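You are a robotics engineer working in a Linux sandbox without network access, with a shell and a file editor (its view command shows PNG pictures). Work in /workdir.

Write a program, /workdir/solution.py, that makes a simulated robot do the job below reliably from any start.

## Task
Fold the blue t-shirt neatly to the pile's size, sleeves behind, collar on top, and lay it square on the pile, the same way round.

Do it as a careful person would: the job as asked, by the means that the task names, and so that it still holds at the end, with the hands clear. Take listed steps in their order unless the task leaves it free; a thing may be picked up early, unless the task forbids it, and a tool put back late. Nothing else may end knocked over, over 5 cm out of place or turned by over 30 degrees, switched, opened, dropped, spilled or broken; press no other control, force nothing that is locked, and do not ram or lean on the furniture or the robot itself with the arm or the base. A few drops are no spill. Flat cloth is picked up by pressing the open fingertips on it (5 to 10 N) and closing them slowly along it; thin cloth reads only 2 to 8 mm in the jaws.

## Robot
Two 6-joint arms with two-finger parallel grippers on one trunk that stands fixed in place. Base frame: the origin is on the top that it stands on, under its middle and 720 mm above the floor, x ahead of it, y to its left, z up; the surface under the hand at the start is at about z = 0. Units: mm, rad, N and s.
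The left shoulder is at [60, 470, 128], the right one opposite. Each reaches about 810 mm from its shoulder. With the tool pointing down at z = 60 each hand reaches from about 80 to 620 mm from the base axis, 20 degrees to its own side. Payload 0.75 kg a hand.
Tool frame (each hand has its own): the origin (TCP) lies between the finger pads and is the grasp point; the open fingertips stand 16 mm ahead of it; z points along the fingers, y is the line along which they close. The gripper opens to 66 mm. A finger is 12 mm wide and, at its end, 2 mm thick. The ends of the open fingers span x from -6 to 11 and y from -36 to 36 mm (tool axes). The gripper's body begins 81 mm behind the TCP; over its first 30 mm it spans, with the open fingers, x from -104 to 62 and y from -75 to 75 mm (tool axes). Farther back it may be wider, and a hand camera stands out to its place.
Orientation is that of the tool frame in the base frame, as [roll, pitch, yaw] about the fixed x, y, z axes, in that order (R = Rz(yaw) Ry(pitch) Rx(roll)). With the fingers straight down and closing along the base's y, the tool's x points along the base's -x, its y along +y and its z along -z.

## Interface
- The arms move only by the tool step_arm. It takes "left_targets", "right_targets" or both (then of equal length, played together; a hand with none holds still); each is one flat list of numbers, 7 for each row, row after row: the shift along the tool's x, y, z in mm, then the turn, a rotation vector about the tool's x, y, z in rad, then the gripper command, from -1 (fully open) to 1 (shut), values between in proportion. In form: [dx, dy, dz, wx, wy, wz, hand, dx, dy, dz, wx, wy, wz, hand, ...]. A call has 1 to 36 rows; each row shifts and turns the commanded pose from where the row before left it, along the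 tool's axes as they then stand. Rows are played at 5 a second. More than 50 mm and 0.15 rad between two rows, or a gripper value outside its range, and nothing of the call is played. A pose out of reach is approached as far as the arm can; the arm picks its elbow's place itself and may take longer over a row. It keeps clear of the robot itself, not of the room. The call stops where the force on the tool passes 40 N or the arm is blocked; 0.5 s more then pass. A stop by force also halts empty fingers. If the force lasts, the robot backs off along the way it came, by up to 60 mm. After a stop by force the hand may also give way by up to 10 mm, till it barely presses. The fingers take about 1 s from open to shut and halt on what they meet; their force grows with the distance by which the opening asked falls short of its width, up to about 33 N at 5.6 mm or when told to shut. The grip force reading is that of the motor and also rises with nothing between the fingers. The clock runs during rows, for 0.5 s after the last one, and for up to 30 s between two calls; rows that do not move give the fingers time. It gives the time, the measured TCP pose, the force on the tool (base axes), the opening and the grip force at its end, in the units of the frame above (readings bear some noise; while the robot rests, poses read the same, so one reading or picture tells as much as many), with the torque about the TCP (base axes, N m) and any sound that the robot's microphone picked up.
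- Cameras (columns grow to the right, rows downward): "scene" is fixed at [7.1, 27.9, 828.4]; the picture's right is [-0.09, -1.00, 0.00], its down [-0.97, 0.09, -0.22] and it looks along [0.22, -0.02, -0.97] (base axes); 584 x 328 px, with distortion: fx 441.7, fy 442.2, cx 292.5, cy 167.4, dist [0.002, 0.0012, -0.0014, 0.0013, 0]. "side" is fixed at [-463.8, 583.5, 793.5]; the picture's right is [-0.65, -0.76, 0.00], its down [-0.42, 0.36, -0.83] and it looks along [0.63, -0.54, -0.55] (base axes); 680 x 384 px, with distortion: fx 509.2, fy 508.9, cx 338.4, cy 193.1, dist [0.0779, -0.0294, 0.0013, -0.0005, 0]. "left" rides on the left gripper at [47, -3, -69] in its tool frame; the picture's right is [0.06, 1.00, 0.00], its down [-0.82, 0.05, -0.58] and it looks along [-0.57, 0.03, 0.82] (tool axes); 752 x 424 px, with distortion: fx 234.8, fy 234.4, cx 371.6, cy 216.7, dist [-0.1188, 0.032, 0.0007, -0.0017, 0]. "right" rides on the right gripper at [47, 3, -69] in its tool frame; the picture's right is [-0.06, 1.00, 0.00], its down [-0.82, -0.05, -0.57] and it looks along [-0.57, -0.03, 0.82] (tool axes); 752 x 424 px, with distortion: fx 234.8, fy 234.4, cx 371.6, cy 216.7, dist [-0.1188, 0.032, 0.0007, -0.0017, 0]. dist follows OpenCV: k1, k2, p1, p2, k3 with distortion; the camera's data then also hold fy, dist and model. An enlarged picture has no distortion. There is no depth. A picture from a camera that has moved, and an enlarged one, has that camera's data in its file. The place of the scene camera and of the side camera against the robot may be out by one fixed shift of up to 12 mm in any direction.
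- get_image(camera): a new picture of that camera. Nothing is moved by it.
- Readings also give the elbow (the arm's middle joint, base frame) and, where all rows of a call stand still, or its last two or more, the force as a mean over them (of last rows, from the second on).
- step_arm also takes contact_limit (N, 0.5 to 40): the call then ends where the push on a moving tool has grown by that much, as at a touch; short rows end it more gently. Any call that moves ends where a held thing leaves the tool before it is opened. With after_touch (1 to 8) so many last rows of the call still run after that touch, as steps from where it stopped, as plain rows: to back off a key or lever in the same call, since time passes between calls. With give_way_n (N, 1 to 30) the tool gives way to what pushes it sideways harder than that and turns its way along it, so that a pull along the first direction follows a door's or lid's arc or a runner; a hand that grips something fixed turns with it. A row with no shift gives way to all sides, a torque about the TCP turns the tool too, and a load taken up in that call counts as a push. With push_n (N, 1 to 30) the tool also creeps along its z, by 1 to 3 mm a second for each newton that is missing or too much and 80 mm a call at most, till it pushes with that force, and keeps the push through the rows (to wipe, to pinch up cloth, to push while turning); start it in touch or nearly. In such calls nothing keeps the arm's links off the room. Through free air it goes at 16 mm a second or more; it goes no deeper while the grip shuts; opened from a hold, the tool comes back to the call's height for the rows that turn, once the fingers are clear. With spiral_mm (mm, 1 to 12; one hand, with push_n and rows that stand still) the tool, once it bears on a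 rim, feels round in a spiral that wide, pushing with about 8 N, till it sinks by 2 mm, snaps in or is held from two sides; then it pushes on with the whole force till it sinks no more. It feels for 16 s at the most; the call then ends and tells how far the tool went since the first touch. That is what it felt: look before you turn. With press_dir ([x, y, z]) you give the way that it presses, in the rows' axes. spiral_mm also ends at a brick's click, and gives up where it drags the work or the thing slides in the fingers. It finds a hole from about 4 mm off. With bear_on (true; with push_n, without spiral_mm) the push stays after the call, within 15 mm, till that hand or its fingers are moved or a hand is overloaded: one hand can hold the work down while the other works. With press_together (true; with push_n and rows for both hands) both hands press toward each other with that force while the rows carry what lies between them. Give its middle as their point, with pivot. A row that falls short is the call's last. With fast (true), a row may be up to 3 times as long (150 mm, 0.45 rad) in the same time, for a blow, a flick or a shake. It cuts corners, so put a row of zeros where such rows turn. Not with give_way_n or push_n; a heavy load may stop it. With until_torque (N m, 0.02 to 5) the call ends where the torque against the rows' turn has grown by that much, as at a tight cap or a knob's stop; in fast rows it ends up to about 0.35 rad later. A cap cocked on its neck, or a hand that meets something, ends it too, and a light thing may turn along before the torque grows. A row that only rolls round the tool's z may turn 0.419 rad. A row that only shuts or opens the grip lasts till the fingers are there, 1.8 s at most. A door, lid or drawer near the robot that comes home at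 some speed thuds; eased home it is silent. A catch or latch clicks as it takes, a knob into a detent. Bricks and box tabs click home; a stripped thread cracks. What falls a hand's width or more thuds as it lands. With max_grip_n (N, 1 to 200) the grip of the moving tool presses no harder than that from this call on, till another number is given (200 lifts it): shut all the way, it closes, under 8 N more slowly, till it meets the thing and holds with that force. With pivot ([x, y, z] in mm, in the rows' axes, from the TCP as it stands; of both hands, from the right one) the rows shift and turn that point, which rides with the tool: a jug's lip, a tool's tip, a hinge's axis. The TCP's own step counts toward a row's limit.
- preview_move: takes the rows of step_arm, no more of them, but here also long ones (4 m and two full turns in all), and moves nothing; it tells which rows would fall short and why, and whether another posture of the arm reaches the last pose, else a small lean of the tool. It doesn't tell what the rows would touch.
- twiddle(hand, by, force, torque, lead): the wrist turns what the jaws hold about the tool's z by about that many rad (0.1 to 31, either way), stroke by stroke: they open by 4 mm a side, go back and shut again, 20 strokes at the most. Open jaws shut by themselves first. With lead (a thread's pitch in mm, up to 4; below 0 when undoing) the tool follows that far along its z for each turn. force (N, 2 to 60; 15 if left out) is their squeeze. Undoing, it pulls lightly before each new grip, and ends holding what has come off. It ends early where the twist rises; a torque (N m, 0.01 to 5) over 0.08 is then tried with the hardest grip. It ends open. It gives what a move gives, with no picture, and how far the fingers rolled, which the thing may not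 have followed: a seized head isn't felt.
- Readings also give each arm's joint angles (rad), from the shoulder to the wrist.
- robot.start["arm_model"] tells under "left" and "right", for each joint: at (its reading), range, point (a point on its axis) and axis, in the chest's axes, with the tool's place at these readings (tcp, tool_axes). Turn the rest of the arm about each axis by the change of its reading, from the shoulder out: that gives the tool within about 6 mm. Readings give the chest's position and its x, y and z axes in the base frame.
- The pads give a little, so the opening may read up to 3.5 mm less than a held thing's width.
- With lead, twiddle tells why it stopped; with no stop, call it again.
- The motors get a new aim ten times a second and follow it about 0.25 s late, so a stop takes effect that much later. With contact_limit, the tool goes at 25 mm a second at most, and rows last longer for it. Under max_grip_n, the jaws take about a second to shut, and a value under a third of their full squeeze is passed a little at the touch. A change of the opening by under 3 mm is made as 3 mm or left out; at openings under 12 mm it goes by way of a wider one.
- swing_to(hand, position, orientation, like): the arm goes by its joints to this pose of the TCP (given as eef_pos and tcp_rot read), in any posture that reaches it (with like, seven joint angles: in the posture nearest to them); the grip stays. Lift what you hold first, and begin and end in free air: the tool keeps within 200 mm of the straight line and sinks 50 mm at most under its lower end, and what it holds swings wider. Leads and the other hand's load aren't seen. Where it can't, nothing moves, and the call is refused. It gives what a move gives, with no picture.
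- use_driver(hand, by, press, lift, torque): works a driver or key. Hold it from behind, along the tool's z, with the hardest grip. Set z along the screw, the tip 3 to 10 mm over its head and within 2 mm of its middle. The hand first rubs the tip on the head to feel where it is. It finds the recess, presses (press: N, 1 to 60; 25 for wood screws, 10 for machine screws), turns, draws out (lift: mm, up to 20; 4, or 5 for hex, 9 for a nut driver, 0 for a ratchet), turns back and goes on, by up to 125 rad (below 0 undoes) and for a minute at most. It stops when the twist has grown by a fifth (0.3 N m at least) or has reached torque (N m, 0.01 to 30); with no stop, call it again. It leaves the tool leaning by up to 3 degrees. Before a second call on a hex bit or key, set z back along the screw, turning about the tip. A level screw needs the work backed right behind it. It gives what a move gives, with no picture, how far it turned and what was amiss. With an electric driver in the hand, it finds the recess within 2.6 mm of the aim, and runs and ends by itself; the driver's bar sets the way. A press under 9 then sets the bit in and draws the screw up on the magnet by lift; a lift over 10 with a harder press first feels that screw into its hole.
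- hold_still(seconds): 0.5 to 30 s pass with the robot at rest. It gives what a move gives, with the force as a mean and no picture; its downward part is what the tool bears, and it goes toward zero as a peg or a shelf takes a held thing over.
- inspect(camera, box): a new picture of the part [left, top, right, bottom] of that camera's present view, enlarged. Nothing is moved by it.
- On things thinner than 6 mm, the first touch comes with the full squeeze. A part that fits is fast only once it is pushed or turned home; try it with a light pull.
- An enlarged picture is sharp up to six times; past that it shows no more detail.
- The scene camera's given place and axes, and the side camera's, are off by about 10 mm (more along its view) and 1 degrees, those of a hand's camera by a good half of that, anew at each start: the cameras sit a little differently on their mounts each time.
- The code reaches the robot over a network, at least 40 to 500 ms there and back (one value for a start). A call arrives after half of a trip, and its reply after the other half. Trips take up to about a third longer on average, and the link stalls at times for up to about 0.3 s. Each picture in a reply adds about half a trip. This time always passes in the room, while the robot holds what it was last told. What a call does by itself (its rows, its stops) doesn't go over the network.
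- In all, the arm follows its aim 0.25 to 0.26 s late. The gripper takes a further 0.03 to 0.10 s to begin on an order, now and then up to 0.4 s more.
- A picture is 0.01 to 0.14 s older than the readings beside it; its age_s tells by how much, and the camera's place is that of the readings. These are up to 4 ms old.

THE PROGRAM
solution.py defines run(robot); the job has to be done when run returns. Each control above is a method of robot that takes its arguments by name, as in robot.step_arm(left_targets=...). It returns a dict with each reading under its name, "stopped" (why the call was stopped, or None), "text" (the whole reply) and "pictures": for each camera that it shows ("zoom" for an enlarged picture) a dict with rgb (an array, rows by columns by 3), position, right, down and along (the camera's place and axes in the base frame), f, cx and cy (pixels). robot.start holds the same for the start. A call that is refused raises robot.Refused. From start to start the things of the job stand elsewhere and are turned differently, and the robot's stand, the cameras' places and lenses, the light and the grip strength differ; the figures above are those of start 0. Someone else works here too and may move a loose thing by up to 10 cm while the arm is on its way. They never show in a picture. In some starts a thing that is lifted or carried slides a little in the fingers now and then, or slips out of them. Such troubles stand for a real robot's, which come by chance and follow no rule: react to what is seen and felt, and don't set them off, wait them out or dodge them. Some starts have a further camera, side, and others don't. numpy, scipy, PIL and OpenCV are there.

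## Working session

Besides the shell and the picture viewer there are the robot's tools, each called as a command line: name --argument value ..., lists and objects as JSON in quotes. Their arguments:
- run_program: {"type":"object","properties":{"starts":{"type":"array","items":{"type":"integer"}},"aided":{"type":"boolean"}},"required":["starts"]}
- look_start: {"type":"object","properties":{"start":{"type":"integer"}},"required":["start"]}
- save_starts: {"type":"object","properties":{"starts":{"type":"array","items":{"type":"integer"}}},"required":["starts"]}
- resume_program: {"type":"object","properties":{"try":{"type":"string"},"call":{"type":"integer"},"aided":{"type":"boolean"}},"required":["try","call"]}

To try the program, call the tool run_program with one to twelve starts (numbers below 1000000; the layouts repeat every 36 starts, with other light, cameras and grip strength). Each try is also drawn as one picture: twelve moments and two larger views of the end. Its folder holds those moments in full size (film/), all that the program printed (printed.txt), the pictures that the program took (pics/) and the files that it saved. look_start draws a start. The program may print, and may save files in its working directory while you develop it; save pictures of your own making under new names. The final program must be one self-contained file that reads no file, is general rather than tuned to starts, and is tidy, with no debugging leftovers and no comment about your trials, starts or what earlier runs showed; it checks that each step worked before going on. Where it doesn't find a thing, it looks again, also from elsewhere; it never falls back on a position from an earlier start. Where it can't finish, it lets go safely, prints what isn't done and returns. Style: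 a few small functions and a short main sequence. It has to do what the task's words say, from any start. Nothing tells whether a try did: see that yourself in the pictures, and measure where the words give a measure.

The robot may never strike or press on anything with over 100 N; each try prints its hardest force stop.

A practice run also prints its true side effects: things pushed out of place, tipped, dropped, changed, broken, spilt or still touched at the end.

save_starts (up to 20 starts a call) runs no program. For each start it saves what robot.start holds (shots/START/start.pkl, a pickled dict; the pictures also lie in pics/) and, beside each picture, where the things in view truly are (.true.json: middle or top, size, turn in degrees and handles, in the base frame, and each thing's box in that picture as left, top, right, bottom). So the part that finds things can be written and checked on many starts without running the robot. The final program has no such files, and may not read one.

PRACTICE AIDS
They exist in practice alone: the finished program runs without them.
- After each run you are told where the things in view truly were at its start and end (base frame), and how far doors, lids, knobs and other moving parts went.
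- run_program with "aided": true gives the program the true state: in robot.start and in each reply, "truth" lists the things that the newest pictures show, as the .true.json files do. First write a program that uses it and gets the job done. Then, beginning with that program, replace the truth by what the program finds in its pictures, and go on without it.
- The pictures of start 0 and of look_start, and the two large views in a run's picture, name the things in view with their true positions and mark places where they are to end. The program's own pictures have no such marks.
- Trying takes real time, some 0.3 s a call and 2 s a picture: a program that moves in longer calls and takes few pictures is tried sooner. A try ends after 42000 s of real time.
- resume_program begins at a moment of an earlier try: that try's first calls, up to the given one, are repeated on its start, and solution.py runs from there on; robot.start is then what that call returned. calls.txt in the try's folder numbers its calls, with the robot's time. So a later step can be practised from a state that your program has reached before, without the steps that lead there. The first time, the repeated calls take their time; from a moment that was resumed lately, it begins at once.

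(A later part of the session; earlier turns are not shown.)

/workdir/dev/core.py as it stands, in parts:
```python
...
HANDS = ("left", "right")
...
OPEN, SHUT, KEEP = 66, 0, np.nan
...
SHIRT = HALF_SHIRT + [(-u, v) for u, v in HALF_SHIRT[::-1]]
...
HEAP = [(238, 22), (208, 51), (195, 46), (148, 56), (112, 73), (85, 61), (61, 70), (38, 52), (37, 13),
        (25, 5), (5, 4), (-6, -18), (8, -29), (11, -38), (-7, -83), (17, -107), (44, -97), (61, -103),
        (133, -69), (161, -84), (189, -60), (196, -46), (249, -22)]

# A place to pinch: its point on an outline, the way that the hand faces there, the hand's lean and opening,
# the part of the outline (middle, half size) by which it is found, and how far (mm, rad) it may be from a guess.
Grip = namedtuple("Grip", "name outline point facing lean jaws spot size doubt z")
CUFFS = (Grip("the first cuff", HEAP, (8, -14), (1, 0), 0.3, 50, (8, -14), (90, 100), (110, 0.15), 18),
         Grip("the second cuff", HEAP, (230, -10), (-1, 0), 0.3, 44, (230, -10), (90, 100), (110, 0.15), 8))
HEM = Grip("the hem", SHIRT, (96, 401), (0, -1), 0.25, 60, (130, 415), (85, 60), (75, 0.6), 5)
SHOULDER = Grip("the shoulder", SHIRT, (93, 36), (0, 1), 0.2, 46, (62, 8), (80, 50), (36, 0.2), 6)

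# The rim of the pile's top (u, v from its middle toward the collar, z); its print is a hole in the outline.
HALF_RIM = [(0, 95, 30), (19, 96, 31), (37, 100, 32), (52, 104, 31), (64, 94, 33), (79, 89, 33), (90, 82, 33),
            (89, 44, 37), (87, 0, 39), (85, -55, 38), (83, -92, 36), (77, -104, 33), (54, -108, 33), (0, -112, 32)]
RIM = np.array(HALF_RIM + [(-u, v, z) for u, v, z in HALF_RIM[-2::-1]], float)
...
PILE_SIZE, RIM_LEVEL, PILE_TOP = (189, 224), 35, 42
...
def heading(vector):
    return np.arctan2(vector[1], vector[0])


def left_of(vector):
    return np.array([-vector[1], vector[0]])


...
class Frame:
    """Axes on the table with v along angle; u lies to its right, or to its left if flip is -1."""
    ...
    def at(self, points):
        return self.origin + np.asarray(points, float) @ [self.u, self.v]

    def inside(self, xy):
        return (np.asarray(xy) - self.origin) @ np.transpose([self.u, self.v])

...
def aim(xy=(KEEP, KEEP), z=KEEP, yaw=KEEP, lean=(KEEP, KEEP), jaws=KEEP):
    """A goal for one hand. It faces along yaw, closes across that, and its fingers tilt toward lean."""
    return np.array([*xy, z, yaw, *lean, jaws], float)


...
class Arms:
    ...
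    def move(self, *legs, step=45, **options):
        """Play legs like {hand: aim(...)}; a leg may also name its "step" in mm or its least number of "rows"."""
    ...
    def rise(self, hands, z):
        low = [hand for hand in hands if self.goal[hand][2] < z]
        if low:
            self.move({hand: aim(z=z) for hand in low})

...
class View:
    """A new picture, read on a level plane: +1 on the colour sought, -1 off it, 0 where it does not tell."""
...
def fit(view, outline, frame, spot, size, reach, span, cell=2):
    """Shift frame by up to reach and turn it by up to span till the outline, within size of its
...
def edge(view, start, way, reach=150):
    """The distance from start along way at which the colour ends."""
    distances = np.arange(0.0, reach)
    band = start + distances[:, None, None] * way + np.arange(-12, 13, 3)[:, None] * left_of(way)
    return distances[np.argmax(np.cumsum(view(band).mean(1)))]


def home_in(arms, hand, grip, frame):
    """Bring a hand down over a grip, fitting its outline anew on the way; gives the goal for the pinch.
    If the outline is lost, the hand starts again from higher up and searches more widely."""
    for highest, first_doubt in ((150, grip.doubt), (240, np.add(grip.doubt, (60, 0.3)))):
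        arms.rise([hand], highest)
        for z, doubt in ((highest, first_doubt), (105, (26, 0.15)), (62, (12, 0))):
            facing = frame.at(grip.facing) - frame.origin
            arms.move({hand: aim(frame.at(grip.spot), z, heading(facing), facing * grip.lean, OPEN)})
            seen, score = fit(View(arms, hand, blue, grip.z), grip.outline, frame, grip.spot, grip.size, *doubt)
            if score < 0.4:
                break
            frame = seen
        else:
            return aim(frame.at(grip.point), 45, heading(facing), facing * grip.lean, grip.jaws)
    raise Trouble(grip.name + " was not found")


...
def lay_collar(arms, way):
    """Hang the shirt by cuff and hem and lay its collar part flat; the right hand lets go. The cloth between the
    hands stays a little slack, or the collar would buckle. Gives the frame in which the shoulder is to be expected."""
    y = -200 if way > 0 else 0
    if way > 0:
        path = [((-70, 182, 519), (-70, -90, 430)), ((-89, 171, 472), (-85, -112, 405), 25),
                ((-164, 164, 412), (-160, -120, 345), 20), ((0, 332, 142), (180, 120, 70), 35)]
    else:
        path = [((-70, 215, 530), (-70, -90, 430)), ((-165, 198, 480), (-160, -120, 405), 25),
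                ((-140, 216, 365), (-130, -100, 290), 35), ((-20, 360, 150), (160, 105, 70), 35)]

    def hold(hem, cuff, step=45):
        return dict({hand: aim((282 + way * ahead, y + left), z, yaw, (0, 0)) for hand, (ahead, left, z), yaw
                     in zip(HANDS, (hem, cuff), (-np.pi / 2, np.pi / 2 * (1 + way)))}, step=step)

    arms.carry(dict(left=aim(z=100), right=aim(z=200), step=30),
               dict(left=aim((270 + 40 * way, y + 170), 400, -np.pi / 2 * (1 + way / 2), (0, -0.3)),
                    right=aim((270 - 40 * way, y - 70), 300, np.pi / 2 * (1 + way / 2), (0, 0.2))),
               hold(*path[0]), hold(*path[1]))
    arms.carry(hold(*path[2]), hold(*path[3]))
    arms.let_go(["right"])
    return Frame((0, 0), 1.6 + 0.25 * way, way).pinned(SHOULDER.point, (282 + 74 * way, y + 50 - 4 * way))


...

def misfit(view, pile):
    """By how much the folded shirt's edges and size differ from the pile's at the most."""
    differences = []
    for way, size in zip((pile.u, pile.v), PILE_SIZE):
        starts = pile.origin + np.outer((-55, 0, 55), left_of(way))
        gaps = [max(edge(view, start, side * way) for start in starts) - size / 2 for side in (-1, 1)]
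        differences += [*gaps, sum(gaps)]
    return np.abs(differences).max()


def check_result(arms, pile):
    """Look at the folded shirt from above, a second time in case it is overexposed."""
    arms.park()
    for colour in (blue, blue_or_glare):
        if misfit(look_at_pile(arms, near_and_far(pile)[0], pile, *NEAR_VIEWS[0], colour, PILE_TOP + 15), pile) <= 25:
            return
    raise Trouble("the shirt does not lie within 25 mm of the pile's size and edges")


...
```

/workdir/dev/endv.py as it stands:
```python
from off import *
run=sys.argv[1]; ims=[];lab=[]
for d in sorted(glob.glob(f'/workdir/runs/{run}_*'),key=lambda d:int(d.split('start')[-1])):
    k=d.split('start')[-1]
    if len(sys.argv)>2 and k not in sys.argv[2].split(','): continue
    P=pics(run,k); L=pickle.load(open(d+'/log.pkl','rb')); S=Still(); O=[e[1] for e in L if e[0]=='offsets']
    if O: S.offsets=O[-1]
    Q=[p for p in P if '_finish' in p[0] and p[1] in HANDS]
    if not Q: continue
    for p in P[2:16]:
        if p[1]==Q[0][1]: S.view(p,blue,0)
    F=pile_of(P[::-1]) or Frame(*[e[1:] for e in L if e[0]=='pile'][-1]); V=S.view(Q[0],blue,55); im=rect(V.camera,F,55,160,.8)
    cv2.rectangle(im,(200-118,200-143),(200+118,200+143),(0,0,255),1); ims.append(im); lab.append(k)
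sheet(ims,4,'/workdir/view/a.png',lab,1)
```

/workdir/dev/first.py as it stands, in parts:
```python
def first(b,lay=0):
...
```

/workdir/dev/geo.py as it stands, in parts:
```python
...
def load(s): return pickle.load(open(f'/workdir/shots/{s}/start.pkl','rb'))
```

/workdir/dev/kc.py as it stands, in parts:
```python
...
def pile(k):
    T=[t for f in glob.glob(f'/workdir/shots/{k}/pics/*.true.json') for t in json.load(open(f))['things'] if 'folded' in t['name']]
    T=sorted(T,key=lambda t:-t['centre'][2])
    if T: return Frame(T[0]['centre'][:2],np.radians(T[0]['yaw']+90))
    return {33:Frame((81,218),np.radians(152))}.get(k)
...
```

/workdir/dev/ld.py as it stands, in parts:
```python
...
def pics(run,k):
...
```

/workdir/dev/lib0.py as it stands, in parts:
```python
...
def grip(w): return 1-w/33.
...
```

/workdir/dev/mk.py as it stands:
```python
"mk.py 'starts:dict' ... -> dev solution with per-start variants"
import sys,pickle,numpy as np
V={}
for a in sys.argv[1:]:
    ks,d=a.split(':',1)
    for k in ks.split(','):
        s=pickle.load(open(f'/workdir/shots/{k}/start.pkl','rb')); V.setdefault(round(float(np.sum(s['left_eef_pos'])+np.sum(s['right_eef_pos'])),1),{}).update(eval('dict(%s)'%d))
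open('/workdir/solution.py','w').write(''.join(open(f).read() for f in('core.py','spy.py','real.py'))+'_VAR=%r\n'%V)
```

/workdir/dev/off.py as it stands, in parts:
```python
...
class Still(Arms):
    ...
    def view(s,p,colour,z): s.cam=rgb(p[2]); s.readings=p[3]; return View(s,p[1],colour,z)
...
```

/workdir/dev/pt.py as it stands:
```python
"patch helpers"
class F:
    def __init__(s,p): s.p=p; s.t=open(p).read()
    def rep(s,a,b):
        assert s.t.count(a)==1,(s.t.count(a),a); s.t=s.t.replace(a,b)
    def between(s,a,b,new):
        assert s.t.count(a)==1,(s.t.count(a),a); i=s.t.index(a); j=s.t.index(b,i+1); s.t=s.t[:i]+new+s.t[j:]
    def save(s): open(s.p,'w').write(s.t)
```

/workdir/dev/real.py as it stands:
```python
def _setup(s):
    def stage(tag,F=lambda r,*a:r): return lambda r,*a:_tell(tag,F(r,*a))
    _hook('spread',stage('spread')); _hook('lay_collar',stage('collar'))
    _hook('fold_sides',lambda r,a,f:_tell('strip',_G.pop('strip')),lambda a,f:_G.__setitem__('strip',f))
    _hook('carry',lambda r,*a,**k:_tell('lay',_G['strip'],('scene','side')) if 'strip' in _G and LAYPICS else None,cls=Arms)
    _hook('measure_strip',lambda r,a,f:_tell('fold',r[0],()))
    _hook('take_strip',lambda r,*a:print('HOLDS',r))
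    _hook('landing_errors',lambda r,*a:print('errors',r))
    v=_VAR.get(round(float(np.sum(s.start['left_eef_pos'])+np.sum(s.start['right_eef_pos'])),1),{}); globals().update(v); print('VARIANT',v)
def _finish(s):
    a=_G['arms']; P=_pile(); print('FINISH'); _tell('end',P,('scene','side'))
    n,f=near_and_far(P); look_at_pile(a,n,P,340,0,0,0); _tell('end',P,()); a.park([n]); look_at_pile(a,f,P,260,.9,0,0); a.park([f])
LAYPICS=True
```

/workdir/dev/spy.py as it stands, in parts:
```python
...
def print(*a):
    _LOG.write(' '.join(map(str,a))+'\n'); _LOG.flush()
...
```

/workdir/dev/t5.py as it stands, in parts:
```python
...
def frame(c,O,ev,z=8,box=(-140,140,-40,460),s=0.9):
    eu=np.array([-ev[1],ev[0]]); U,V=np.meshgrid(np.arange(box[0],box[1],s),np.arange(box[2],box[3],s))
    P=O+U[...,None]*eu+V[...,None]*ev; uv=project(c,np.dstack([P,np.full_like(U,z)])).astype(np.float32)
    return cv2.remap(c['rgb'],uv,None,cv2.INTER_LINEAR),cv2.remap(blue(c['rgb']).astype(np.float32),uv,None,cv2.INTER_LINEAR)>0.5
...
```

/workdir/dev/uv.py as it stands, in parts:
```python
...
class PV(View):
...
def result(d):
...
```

```bash
cd /workdir/dev; cat > p19.py <<'EOF'
from pt import F
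f=F('core.py')
a=f.t.index("# A place to pinch:"); b=f.t.index("# The rim of the pile's top")
f.t=f.t[:a]+'''# A place to pinch: its point on an outline, the way that the hand faces there, the hand's lean and opening,
# how far (mm, rad) it may be from a guess, its height, and the parts of the outline (middle, half size)
# by which it is found at first and at last. The collar's two corners keep the shoulder from sliding along its seam.
Grip = namedtuple("Grip", "name outline point facing lean jaws doubt z parts")
COLLAR = (0, 8), (90, 40)
CUFFS = (Grip("the first cuff", HEAP, (8, -14), (1, 0), 0.3, 50, (110, 0.15), 18, [((8, -14), (90, 100))]),
         Grip("the second cuff", HEAP, (230, -10), (-1, 0), 0.3, 44, (110, 0.15), 8, [((230, -10), (90, 100))]))
HEM = Grip("the hem", SHIRT, (96, 401), (0, -1), 0.25, 60, (75, 0.6), 5, [((130, 415), (85, 60))])
SHOULDER = Grip("the shoulder", SHIRT, (89, 36), (0, 1), 0.2, 46, (36, 0.2), 6, [((62, 8), (80, 50)), COLLAR])

'''+f.t[b:]
f.rep('''    for highest, first_doubt in ((150, grip.doubt), (240, np.add(grip.doubt, (60, 0.3)))):
        arms.rise([hand], highest)
        for z, doubt in ((highest, first_doubt), (105, (26, 0.15)), (62, (12, 0))):
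            facing = frame.at(grip.facing) - frame.origin
            arms.move({hand: aim(frame.at(grip.spot), z, heading(facing), facing * grip.lean, OPEN)})
            seen, score = fit(View(arms, hand, blue, grip.z), grip.outline, frame, grip.spot, grip.size, *doubt)
''','''    first, last = grip.parts[0], grip.parts[-1]
    for highest, first_doubt in ((150, grip.doubt), (240, np.add(grip.doubt, (60, 0.3)))):
        arms.rise([hand], highest)
        for z, part, doubt in ((highest, first, first_doubt), (105, first, (26, 0.15)), (62, last, (22, 0))):
            facing = frame.at(grip.facing) - frame.origin
            arms.move({hand: aim(frame.at(first[0]), z, heading(facing), facing * grip.lean, OPEN)})
            seen, score = fit(View(arms, hand, blue, grip.z), grip.outline, frame, *part, *doubt)
''')
f.rep('''(282 + 74 * way, y + 50 - 4 * way))''','''(282 + 70 * way, y + 50 - 4 * way))''')
a=f.t.index("def misfit("); b=f.t.index("def check_result")
f.t=f.t[:a]+'''def misfit(view, pile):
    """By how much the folded shirt's edges and size differ from the pile's, or its collar from its middle, at most."""
    gaps = []
    for way, size in zip((pile.u, pile.v), PILE_SIZE):
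        starts = pile.origin + np.outer((-55, 0, 55), left_of(way))
        gaps.append([max(edge(view, start, side * way) for start in starts) - size / 2 for side in (-1, 1)])
    collar, _ = fit(view, SHIRT, Frame(pile.at((0, 116)), pile.angle + np.pi), COLLAR[0], (75, 30), 50, 0.15)
    off_middle = pile.inside(collar.origin)[0] - (gaps[0][1] - gaps[0][0]) / 2
    return np.abs([*np.ravel(gaps), *np.sum(gaps, 1), off_middle]).max()


'''+f.t[b:]
f.rep('''"the shirt does not lie within 25 mm of the pile's size and edges"''','''"the shirt's size, edges or collar are more than 25 mm from where they belong"''')
f.save()
EOF
python3 p19.py; awk 'length>120' core.py; cat > sw7.py <<'EOF'
from uv import *
from multiprocessing import Pool
def one(d):
    run,k=d.split('/')[-1].split('_start')
    if run=='046':
        A,V,F,_=result(d); p=sorted(glob.glob(d+'/pics/*.png'))[-1]; return run,k,*[misfit(PV(p,c,57),F) for c in(blue,blue_or_glare)]
    P=pics(run,k); L=pickle.load(open(d+'/log.pkl','rb')); S=Still(); O=[e[1] for e in L if e[0]=='offsets']; S.offsets=O[-1]
    Q=[p for p in P if '_finish' in p[0] and p[1] in HANDS]
    if not Q: return
    for p in P[2:16]:
        if p[1]==Q[0][1]: S.view(p,lambda v:0,0)
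    F=Frame(*[e[1:] for e in L if e[0]=='pile'][-1])
    return run,k,*[misfit(S.view(Q[0],c,57),F) for c in(blue,blue_or_glare)]
if __name__=='__main__':
    D=[d for r in '041 042 045 046'.split() for d in sorted(glob.glob(f'/workdir/runs/{r}_*'))]
    print('; '.join('%s:%s %.0f/%.0f'%r for r in filter(None,Pool(2).map(one,D))))
EOF
python3 sw7.py; python3 mk.py; for k in 4 1; do python3 fake.py $k 2>/dev/null >/dev/null; grep -c CRASH /tmp/log.txt; grep -i "not done" /tmp/log.txt; done; cat spy.py | sed -n 1,140p
```

```text
041:329 23/23; 041:330 10/10; 041:331 19/19; 041:335 15/15; 041:342 15/15; 041:344 13/13; 041:346 10/10; 041:351 16/16; 041:352 12/12; 041:353 10/10; 041:354 20/20; 041:356 12/12; 042:361 12/12; 042:365 39/39; 042:369 24/19; 042:370 12/12; 042:372 11/11; 042:377 10/10; 042:378 15/16; 042:380 12/12; 042:386 14/14; 042:387 20/22; 042:390 22/22; 042:393 14/14; 045:317 15/15; 045:335 9/9; 045:364 14/14; 045:365 30/30; 045:369 8/8; 045:370 12/12; 045:378 37/37; 045:380 14/14; 045:386 10/10; 045:387 10/10; 045:390 10/10; 045:393 14/13; 046:400 18/18; 046:401 38/38; 046:402 13/13; 046:403 9/9; 046:404 9/9; 046:405 16/16; 046:406 10/10; 046:407 16/16; 046:408 5/5; 046:409 17/17; 046:410 10/10; 046:411 12/12
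0
Not done: the shirt's size, edges or collar are more than 25 mm from where they belong
0
Not done: the shirt's size, edges or collar are more than 25 mm from where they belong


# ======================= dev only =======================
import sys as _sys, time as _time, pickle as _pickle, traceback as _tb
np.set_printoptions(suppress=True,precision=1,linewidth=200)
_LOG=open('log.txt','w'); _REC=[]; _G={}
def print(*a):
    _LOG.write(' '.join(map(str,a))+'\n'); _LOG.flush()
_BODY=np.array([[x,y,z] for x in np.linspace(-104,62,6) for y in np.linspace(-75,75,5) for z in(-81,-111)]+[[x,y,z] for x in(47,85) for y in(-22,22) for z in(-55,-100)]+[[x,y,z] for x in(-30,30) for y in(-30,30) for z in(-160,-200,-230)]+[[0,y,z] for y in(-36,36) for z in(-40,16)])
_W={}
def _where():
    f=_sys._getframe(2); n=[]
    while f and f.f_code.co_name not in('run','_run'):
        if f.f_code.co_name not in('move','carry','picture','__init__','<dictcomp>','<listcomp>','_w','<lambda>','fold_shirt','carry_exactly'): n.append(f.f_code.co_name)
        f=f.f_back
    return '.'.join(n[::-1])
def _warn(tag,poses):
    P={h:p+R.apply(_BODY) for h,(p,R) in poses.items()}; d={'hands':np.linalg.norm(P['left'][:,None]-P['right'],axis=2).min()-30}
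    for h,Q in P.items():
        x=np.interp(Q[:,2],[100,420],[0,-100]); d['pole'+h[0]]=(np.hypot(Q[:,0]-x,Q[:,1])-np.where(Q[:,2]<105,48,22)).min()-20
        d['window'+h[0]]=570-Q[:,0].max(); d['base'+h[0]]=np.linalg.norm((Q-ARM_ROOT[h])[:,:2],axis=1).min()-70
    for k,v in d.items():
        if v<_W.get((tag,k),0): _W[tag,k]=v
class Spy:
    def __init__(s,robot): s.r=robot; s.start=robot.start; s.Refused=robot.Refused; s.truth=robot.start.get('truth'); s.n=0; s.dry=type(robot).__name__=='Fake'
    def step_arm(s,**a):
        tag=_where(); t0=_time.time(); A=_G['arms']; r=s.r.step_arm(**a); s.n+=1
        print('%d %s wall %.0f clock %s %s'%(s.n,tag,_time.time()-t0,r.get('clock'),r['stopped'] or ''))
        for h in HANDS:
            if h+'_targets' in a:
                R=Rotation.from_euler('xyz',r[h+'_tcp_rot']); M=R.as_matrix()
                print('    %s cmd %s off %s rot %s tilt %.0f cross %.0f F %s w %.1f gf %.0f'%(h[0],A.sent[h][0].round(),r[h+'_eef_pos']-A.sent[h][0],np.degrees((R*A.sent[h][1].inv()).as_rotvec()),np.degrees(np.arccos(np.clip(-M[2,2],-1,1))),np.degrees(np.arcsin(M[2,1])),r[h+'_force'],r[h+'_gripper_width'],r[h+'_grip_force']))
        x=[e for e in r['text'].split('chest axes')[1].split('\n')[1:] if e.strip()]+[e for e in r['text'].split('clock')[0].split('\n') if e.strip() and not s.dry]
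        if x and x!=_G.get('x'): print('    TEXT',' '.join(x)[:400])
        _G['x']=x; _REC.append((tag,{k:v for k,v in r.items() if k not in('text','pictures')},dict(A.goal)))
        return r
    def get_image(s,camera):
        r=s.r.get_image(camera=camera); s.n+=1
        if r.get('truth'): s.truth=r['truth']
        _REC.append(('pic '+camera,{k:v for k,v in r['pictures'][camera].items() if k!='rgb'},r.get('truth'),_where())); return r
    def __getattr__(s,k): return getattr(s.r,k)
def _shirt():
    T=[t for t in _G['spy'].truth or [] if 'blue' in t['name']]; return T[0] if T else None
def _pile():
    if _G['spy'].dry and 'pile' not in _G: _G['pile']=Frame((75,215),np.radians(151))
    T=sorted([t for t in _G['spy'].truth or [] if 'folded' in t['name']],key=lambda t:-t['centre'][2])
    if T and T[0]['centre'][2]>25: _G['pile']=Frame(T[0]['centre'][:2],np.radians(T[0]['yaw']+90))
    return _G.get('pile')
def _tell(tag,F=None,cams=('scene',)):
    for c in cams:
        if c!='side' or c in _G['spy'].start['pictures']: _G['spy'].get_image(camera=c)
    t=_shirt()
    if t: print('  TRUTH',tag,[[*(F.inside(p[:2]) if F else np.array(p[:2])).round().astype(int).tolist(),int(p[2])] for p in(*t['own_corners'],t['neck'])],'top',t['top_z'],'corners',[(F.inside(p[:2]) if F else np.array(p[:2])).round().astype(int).tolist() for p in t['corners']])
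def _hook(name,after=None,before=None,cls=None):
    f=getattr(cls,name) if cls else globals()[name]
    def _w(*a,**k):
        if before: before(*a,**k)
        r=f(*a,**k); q=after(r,*a,**k) if after else None
        return r if q is None else q
    setattr(cls,name,_w) if cls else globals().__setitem__(name,_w)
def _fit(r,view,outline,frame,spot,*a):
    if _G.get('quiet'): _G['quiet'].append(r[1]); return (frame,1) if _G['spy'].dry else None
    print('    FIT %.2f moved'%r[1],frame.inside(r[0].at(spot))-spot,'turn %.0f'%np.degrees(r[0].angle-frame.angle)); _REC.append(('fit',r[0].origin,r[0].angle,r[0].flip,r[1])); _G['frame']=r[0]
    if outline is PILE and _pile(): print('      vs truth',_pile().inside(r[0].at(spot))-spot,'%.0f'%np.degrees(wrap(r[0].angle-_pile().angle)))
    if _G['spy'].dry and a[1]<150: return frame,1
def _reconciled(r,arms,views,pile):
    q=np.array(_G.pop('quiet')[1:]).reshape(5,-1); print('  VOTE %.3f %.3f'%(q[0].mean(),q[1].mean()),'scores',(q[-1]*100).astype(int)); print('  MOUNT',[m for m in arms.mounts.values()])
    if _G['spy'].dry: arms.offsets={h:np.zeros(8) for h in HANDS}
    print('  OFFSETS',*[np.degrees(o) for o in arms.offsets.values()]); _REC.append(('offsets',dict(arms.offsets))); return _pilecheck('near',r)
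def _pilecheck(tag,F):
    P=_pile()
    if P: print('  PILE',tag,P.inside(F.origin),'turn %.1f'%np.degrees(wrap(F.angle-P.angle)))
    _REC.append(('pile',F.origin,F.angle))
    if _G['spy'].dry: return P
_plan=Arms.plan
def _plan2(s,leg,hands,step):
    tag=_where().replace('._plan2','')
    for row in _plan(s,leg,hands,step): _warn(tag,row[1]); yield row
Arms.plan=_plan2
_hook('__init__',lambda r,s,robot:_G.__setitem__('arms',s),cls=Arms)
_hook('fit',_fit)
_hook('pile_guesses',lambda r,a:[_pilecheck('guess',g) or g for g in r])
_hook('reconcile',_reconciled,lambda *a:_G.__setitem__('quiet',[0]))
_hook('find_end',lambda r,a,h,tip,out:print('    END moved',Frame(tip,heading(out)).inside(r)) or (tip if _G['spy'].dry or _G.get('ghost') else None))
_hook('middle_across',lambda r,a,h,p,*k:print('    WIDTH',r[1]) or ((p,180,r[2]) if _G['spy'].dry or _G.get('ghost') else None))
_hook('free_place',lambda r,*a:print('  STRIP at',r.origin))
_run=run
def run(robot):
    _G['spy']=s=Spy(robot); t0=_time.time(); _pile()
    try: _setup(s); _run(s); _finish(s)
    except Exception: print('CRASH',_tb.format_exc())
    print('WARN',' '.join('%s/%s:%d'%(*k,v) for k,v in _W.items() if v<-10)); print('total wall %.0f'%(_time.time()-t0)); _pickle.dump(_REC,open('log.pkl','wb'))
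def _finish(s): pass
```

```bash
cd /workdir/dev; cp core.py core_v19.py; python3 mk.py
```

```text
(no output)
```

run_program --starts '[401,406,407,365,378,294,306,356,412,413,414,416]' --aided true

```text
start 401: the program ran to its end; ended at 208 s after 147 calls; force stops 0; side effects: none; picture: runs/047_start401/film.png
truly, at the start (base frame, mm): blue t-shirt middle [161.0, -160.0, 25.0], its own corners (two of the hem, then the upper outer ends) [[201.0, -168.0, 2.0], [153.0, -126.0, 39.0], [122.0, -58.0, 18.0], [229.0, -255.0, 1.0]], the middle of its top edge [34.0, -127.0, 5.0], 23% lying open; folded t-shirt middle [140.0, 219.0, 31.0], turned 62.0 degrees; folded t-shirt middle [132.0, 216.0, 10.0], turned 59.0 degrees
truly, at the end (base frame, mm): blue t-shirt middle [151.0, 213.0, 57.0], its own corners (two of the hem, then the upper outer ends) [[61.0, 172.0, 47.0], [136.0, 283.0, 46.0], [89.0, 256.0, 43.0], [104.0, 254.0, 62.0]], the middle of its top edge [39.0, 268.0, 43.0], 31% lying open; folded t-shirt middle [140.0, 219.0, 31.0], turned 62.0 degrees; folded t-shirt middle [132.0, 216.0, 10.0], turned 59.0 degrees

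start 406: the program ran to its end; ended at 210 s after 145 calls; force stops 0; side effects: none; picture: runs/047_start406/film.png
truly, at the start (base frame, mm): blue t-shirt middle [193.0, -71.0, 25.0], its own corners (two of the hem, then the upper outer ends) [[223.0, -99.0, 2.0], [204.0, -38.0, 39.0], [212.0, 36.0, 18.0], [203.0, -188.0, 1.0]], the middle of its top edge [102.0, 23.0, 5.0], 23% lying open; folded t-shirt middle [231.0, 267.0, 31.0], turned 85.0 degrees; folded t-shirt middle [221.0, 268.0, 10.0], turned 82.0 degrees
truly, at the end (base frame, mm): blue t-shirt middle [244.0, 271.0, 56.0], its own corners (two of the hem, then the upper outer ends) [[178.0, 246.0, 44.0], [186.0, 286.0, 48.0], [173.0, 276.0, 45.0], [186.0, 284.0, 67.0]], the middle of its top edge [124.0, 298.0, 43.0], 30% lying open; folded t-shirt middle [231.0, 267.0, 31.0], turned 85.0 degrees; folded t-shirt middle [221.0, 268.0, 10.0], turned 82.0 degrees

start 407: the program ran to its end; ended at 226 s after 147 calls; force stops 0; side effects: none; picture: runs/047_start407/film.png
truly, at the start (base frame, mm): blue t-shirt middle [199.0, -123.0, 25.0], its own corners (two of the hem, then the upper outer ends) [[228.0, -151.0, 2.0], [210.0, -90.0, 39.0], [221.0, -16.0, 18.0], [205.0, -240.0, 1.0]], the middle of its top edge [110.0, -26.0, 5.0], 23% lying open; folded t-shirt middle [127.0, 233.0, 31.0], turned 117.0 degrees; folded t-shirt middle [121.0, 228.0, 10.0], turned 115.0 degrees
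truly, at the end (base frame, mm): blue t-shirt middle [133.0, 242.0, 57.0], its own corners (two of the hem, then the upper outer ends) [[79.0, 154.0, 43.0], [74.0, 235.0, 53.0], [79.0, 219.0, 43.0], [58.0, 241.0, 61.0]], the middle of its top edge [20.0, 186.0, 42.0], 30% lying open; folded t-shirt middle [127.0, 233.0, 31.0], turned 117.0 degrees; folded t-shirt middle [121.0, 228.0, 10.0], turned 115.0 degrees

start 365: the program ran to its end; ended at 224 s after 144 calls; force stops 0; side effects: none; picture: runs/047_start365/film.png
truly, at the start (base frame, mm): blue t-shirt middle [161.0, -160.0, 25.0], its own corners (two of the hem, then the upper outer ends) [[201.0, -168.0, 2.0], [153.0, -126.0, 39.0], [122.0, -58.0, 18.0], [229.0, -255.0, 1.0]], the middle of its top edge [34.0, -127.0, 5.0], 23% lying open; folded t-shirt middle [140.0, 219.0, 31.0], turned 62.0 degrees
truly, at the end (base frame, mm): blue t-shirt middle [150.0, 216.0, 55.0], its own corners (two of the hem, then the upper outer ends) [[55.0, 193.0, 57.0], [123.0, 291.0, 46.0], [86.0, 233.0, 43.0], [100.0, 273.0, 54.0]], the middle of its top edge [43.0, 277.0, 43.0], 32% lying open; folded t-shirt middle [140.0, 219.0, 31.0], turned 62.0 degrees; folded t-shirt middle [132.0, 216.0, 10.0], turned 59.0 degrees

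start 378: the program ran to its end; ended at 188 s after 144 calls; force stops 0; side effects: none; picture: runs/047_start378/film.png
truly, at the start (base frame, mm): blue t-shirt middle [160.0, -99.0, 25.0], its own corners (two of the hem, then the upper outer ends) [[193.0, -123.0, 2.0], [167.0, -65.0, 39.0], [168.0, 10.0, 18.0], [181.0, -214.0, 1.0]], the middle of its top edge [60.0, -15.0, 5.0], 23% lying open; folded t-shirt middle [213.0, 203.0, 31.0], turned 118.0 degrees; folded t-shirt middle [207.0, 199.0, 10.0], turned 115.0 degrees
truly, at the end (base frame, mm): blue t-shirt middle [218.0, 205.0, 57.0], its own corners (two of the hem, then the upper outer ends) [[175.0, 130.0, 48.0], [145.0, 214.0, 47.0], [157.0, 169.0, 43.0], [146.0, 206.0, 66.0]], the middle of its top edge [116.0, 141.0, 42.0], 30% lying open; folded t-shirt middle [213.0, 203.0, 31.0], turned 118.0 degrees; folded t-shirt middle [207.0, 199.0, 10.0], turned 115.0 degrees

start 294: the program ran to its end; ended at 257 s after 143 calls; force stops 0; side effects: none; picture: runs/047_start294/film.png
truly, at the start (base frame, mm): blue t-shirt middle [249.0, 71.0, 25.0], its own corners (two of the hem, then the upper outer ends) [[211.0, 84.0, 2.0], [254.0, 37.0, 38.0], [274.0, -36.0, 18.0], [193.0, 174.0, 1.0]], the middle of its top edge [371.0, 23.0, 5.0], 23% lying open; folded t-shirt middle [192.0, -247.0, 31.0], turned -81.0 degrees; folded t-shirt middle [203.0, -236.0, 10.0], turned -84.0 degrees
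truly, at the end (base frame, mm): blue t-shirt middle [177.0, -255.0, 59.0], its own corners (two of the hem, then the upper outer ends) [[256.0, -213.0, 53.0], [221.0, -271.0, 51.0], [243.0, -211.0, 65.0], [235.0, -272.0, 52.0]], the middle of its top edge [296.0, -242.0, 43.0], 28% lying open; folded t-shirt middle [192.0, -247.0, 31.0], turned -81.0 degrees; folded t-shirt middle [203.0, -236.0, 10.0], turned -84.0 degrees

start 306: the program ran to its end; ended at 207 s after 143 calls; force stops 0; side effects: none; picture: runs/047_start306/film.png
truly, at the start (base frame, mm): blue t-shirt middle [160.0, -99.0, 25.0], its own corners (two of the hem, then the upper outer ends) [[193.0, -123.0, 2.0], [167.0, -65.0, 39.0], [168.0, 10.0, 18.0], [181.0, -214.0, 1.0]], the middle of its top edge [60.0, -15.0, 5.0], 23% lying open; folded t-shirt middle [213.0, 203.0, 31.0], turned 118.0 degrees; folded t-shirt middle [207.0, 199.0, 10.0], turned 115.0 degrees
truly, at the end (base frame, mm): blue t-shirt middle [226.0, 208.0, 57.0], its own corners (two of the hem, then the upper outer ends) [[176.0, 130.0, 49.0], [154.0, 224.0, 46.0], [160.0, 174.0, 43.0], [157.0, 203.0, 66.0]], the middle of its top edge [133.0, 129.0, 43.0], 29% lying open; folded t-shirt middle [213.0, 203.0, 31.0], turned 118.0 degrees; folded t-shirt middle [207.0, 199.0, 10.0], turned 115.0 degrees

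start 356: the program ran to its end; ended at 220 s after 147 calls; force stops 0; side effects: none; picture: runs/047_start356/film.png
truly, at the start (base frame, mm): blue t-shirt middle [210.0, -68.0, 25.0], its own corners (two of the hem, then the upper outer ends) [[246.0, -87.0, 2.0], [213.0, -33.0, 39.0], [204.0, 41.0, 18.0], [247.0, -179.0, 1.0]], the middle of its top edge [99.0, 2.0, 5.0], 22% lying open; folded t-shirt middle [153.0, 180.0, 31.0], turned 81.0 degrees; folded t-shirt middle [143.0, 183.0, 10.0], turned 78.0 degrees
truly, at the end (base frame, mm): blue t-shirt middle [168.0, 182.0, 57.0], its own corners (two of the hem, then the upper outer ends) [[97.0, 145.0, 46.0], [111.0, 238.0, 55.0], [117.0, 169.0, 43.0], [118.0, 204.0, 66.0]], the middle of its top edge [53.0, 215.0, 43.0], 29% lying open; folded t-shirt middle [153.0, 180.0, 31.0], turned 81.0 degrees; folded t-shirt middle [143.0, 183.0, 10.0], turned 78.0 degrees

start 412: the program ran to its end; ended at 278 s after 145 calls; force stops 0; side effects: none; picture: runs/047_start412/film.png
truly, at the start (base frame, mm): blue t-shirt middle [158.0, 108.0, 25.0], its own corners (two of the hem, then the upper outer ends) [[118.0, 107.0, 2.0], [174.0, 77.0, 39.0], [218.0, 16.0, 18.0], [73.0, 187.0, 1.0]], the middle of its top edge [289.0, 101.0, 5.0], 22% lying open; folded t-shirt middle [221.0, -233.0, 31.0], turned -109.0 degrees; folded t-shirt middle [230.0, -231.0, 10.0], turned -111.0 degrees
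truly, at the end (base frame, mm): blue t-shirt middle [211.0, -223.0, 56.0], its own corners (two of the hem, then the upper outer ends) [[285.0, -225.0, 52.0], [253.0, -251.0, 50.0], [278.0, -214.0, 64.0], [267.0, -263.0, 43.0]], the middle of its top edge [326.0, -276.0, 43.0], 30% lying open; folded t-shirt middle [221.0, -233.0, 31.0], turned -109.0 degrees; folded t-shirt middle [230.0, -231.0, 10.0], turned -111.0 degrees

start 413: the program ran to its end; ended at 261 s after 146 calls; force stops 0; side effects: none; picture: runs/047_start413/film.png
truly, at the start (base frame, mm): blue t-shirt middle [286.0, 87.0, 25.0], its own corners (two of the hem, then the upper outer ends) [[247.0, 96.0, 2.0], [293.0, 53.0, 39.0], [322.0, -16.0, 18.0], [221.0, 185.0, 1.0]], the middle of its top edge [412.0, 49.0, 5.0], 23% lying open; folded t-shirt middle [220.0, -252.0, 31.0], turned -56.0 degrees; folded t-shirt middle [225.0, -247.0, 10.0], turned -59.0 degrees
truly, at the end (base frame, mm): blue t-shirt middle [216.0, -273.0, 55.0], its own corners (two of the hem, then the upper outer ends) [[251.0, -204.0, 45.0], [309.0, -309.0, 51.0], [265.0, -224.0, 60.0], [270.0, -258.0, 43.0]], the middle of its top edge [328.0, -215.0, 43.0], 30% lying open; folded t-shirt middle [220.0, -252.0, 31.0], turned -56.0 degrees; folded t-shirt middle [225.0, -247.0, 10.0], turned -59.0 degrees

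start 414: the program ran to its end; ended at 223 s after 143 calls; force stops 0; side effects: none; picture: runs/047_start414/film.png
truly, at the start (base frame, mm): blue t-shirt middle [160.0, -99.0, 25.0], its own corners (two of the hem, then the upper outer ends) [[193.0, -123.0, 2.0], [167.0, -65.0, 39.0], [168.0, 10.0, 18.0], [181.0, -214.0, 1.0]], the middle of its top edge [60.0, -15.0, 5.0], 23% lying open; folded t-shirt middle [213.0, 203.0, 31.0], turned 118.0 degrees; folded t-shirt middle [207.0, 199.0, 10.0], turned 115.0 degrees
truly, at the end (base frame, mm): blue t-shirt middle [230.0, 209.0, 59.0], its own corners (two of the hem, then the upper outer ends) [[199.0, 134.0, 43.0], [173.0, 194.0, 56.0], [195.0, 163.0, 45.0], [152.0, 208.0, 67.0]], the middle of its top edge [128.0, 143.0, 44.0], 28% lying open; folded t-shirt middle [213.0, 203.0, 31.0], turned 118.0 degrees; folded t-shirt middle [207.0, 199.0, 10.0], turned 115.0 degrees

start 416: the program ran to its end; ended at 248 s after 143 calls; force stops 0; side effects: none; picture: runs/047_start416/film.png
truly, at the start (base frame, mm): blue t-shirt middle [230.0, -15.0, 25.0], its own corners (two of the hem, then the upper outer ends) [[266.0, -33.0, 2.0], [231.0, 20.0, 39.0], [221.0, 94.0, 18.0], [269.0, -125.0, 1.0]], the middle of its top edge [117.0, 52.0, 5.0], 23% lying open; folded t-shirt middle [230.0, 285.0, 31.0], turned 103.0 degrees; folded t-shirt middle [220.0, 273.0, 10.0], turned 101.0 degrees
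truly, at the end (base frame, mm): blue t-shirt middle [249.0, 295.0, 59.0], its own corners (two of the hem, then the upper outer ends) [[187.0, 262.0, 51.0], [184.0, 297.0, 46.0], [172.0, 319.0, 54.0], [170.0, 286.0, 65.0]], the middle of its top edge [133.0, 272.0, 43.0], 27% lying open; folded t-shirt middle [230.0, 285.0, 31.0], turned 103.0 degrees; folded t-shirt middle [220.0, 273.0, 10.0], turned 101.0 degrees
```

```bash
cd /workdir/dev; python3 pk.py 047; grep -H "Not done\|CRASH" ../runs/047_*/log.txt; python3 endv.py 047
```

```text
047 294 A strip [175, 176, 181] widths [167 179 189 192 191 183] extent [ 88 106] 194 ends [116 101] 217
047 306 B strip [175, 169, 172] widths [175 181 191 197 200 199] extent [103  97] 200 ends [114 109] 223
047 356 B strip [179, 183, 183] widths [178 183 194 198 196 185] extent [ 90 112] 202 ends [112 110] 222
047 365 B strip [182, 177, 188] widths [176 181 200 213 206 204] extent [105 109] 214 ends [114 112] 226
047 378 B strip [167, 167, 173] widths [168 176 184 195 197 195] extent [99 98] 197 ends [110 108] 218
047 401 B strip [188, 182, 179] widths [183 189 206 211 209 204] extent [106 106] 212 ends [110 111] 221
047 406 B strip [181, 173, 180] widths [177 176 192 216 216 205] extent [ 94 122] 216 ends [116 110] 226
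047 407 B strip [182, 181, 180] widths [181 183 190 201 205 196] extent [ 91 114] 205 ends [114 112] 226
047 412 A strip [177, 180, 181] widths [172 183 191 201 202  98] extent [102 101] 203 ends [122  45] 167
047 413 A strip [173, 174, 183] widths [173 185 191 198 195 185] extent [ 80 122] 202 ends [117 111] 228
047 414 B strip [177, 171, 175] widths [177 175 184 185 185 183] extent [ 99 102] 201 ends [120 105] 225
047 416 B strip [178, 177, 175] widths [168 174 181 185 176 160] extent [96 89] 185 ends [131  82] 213
```

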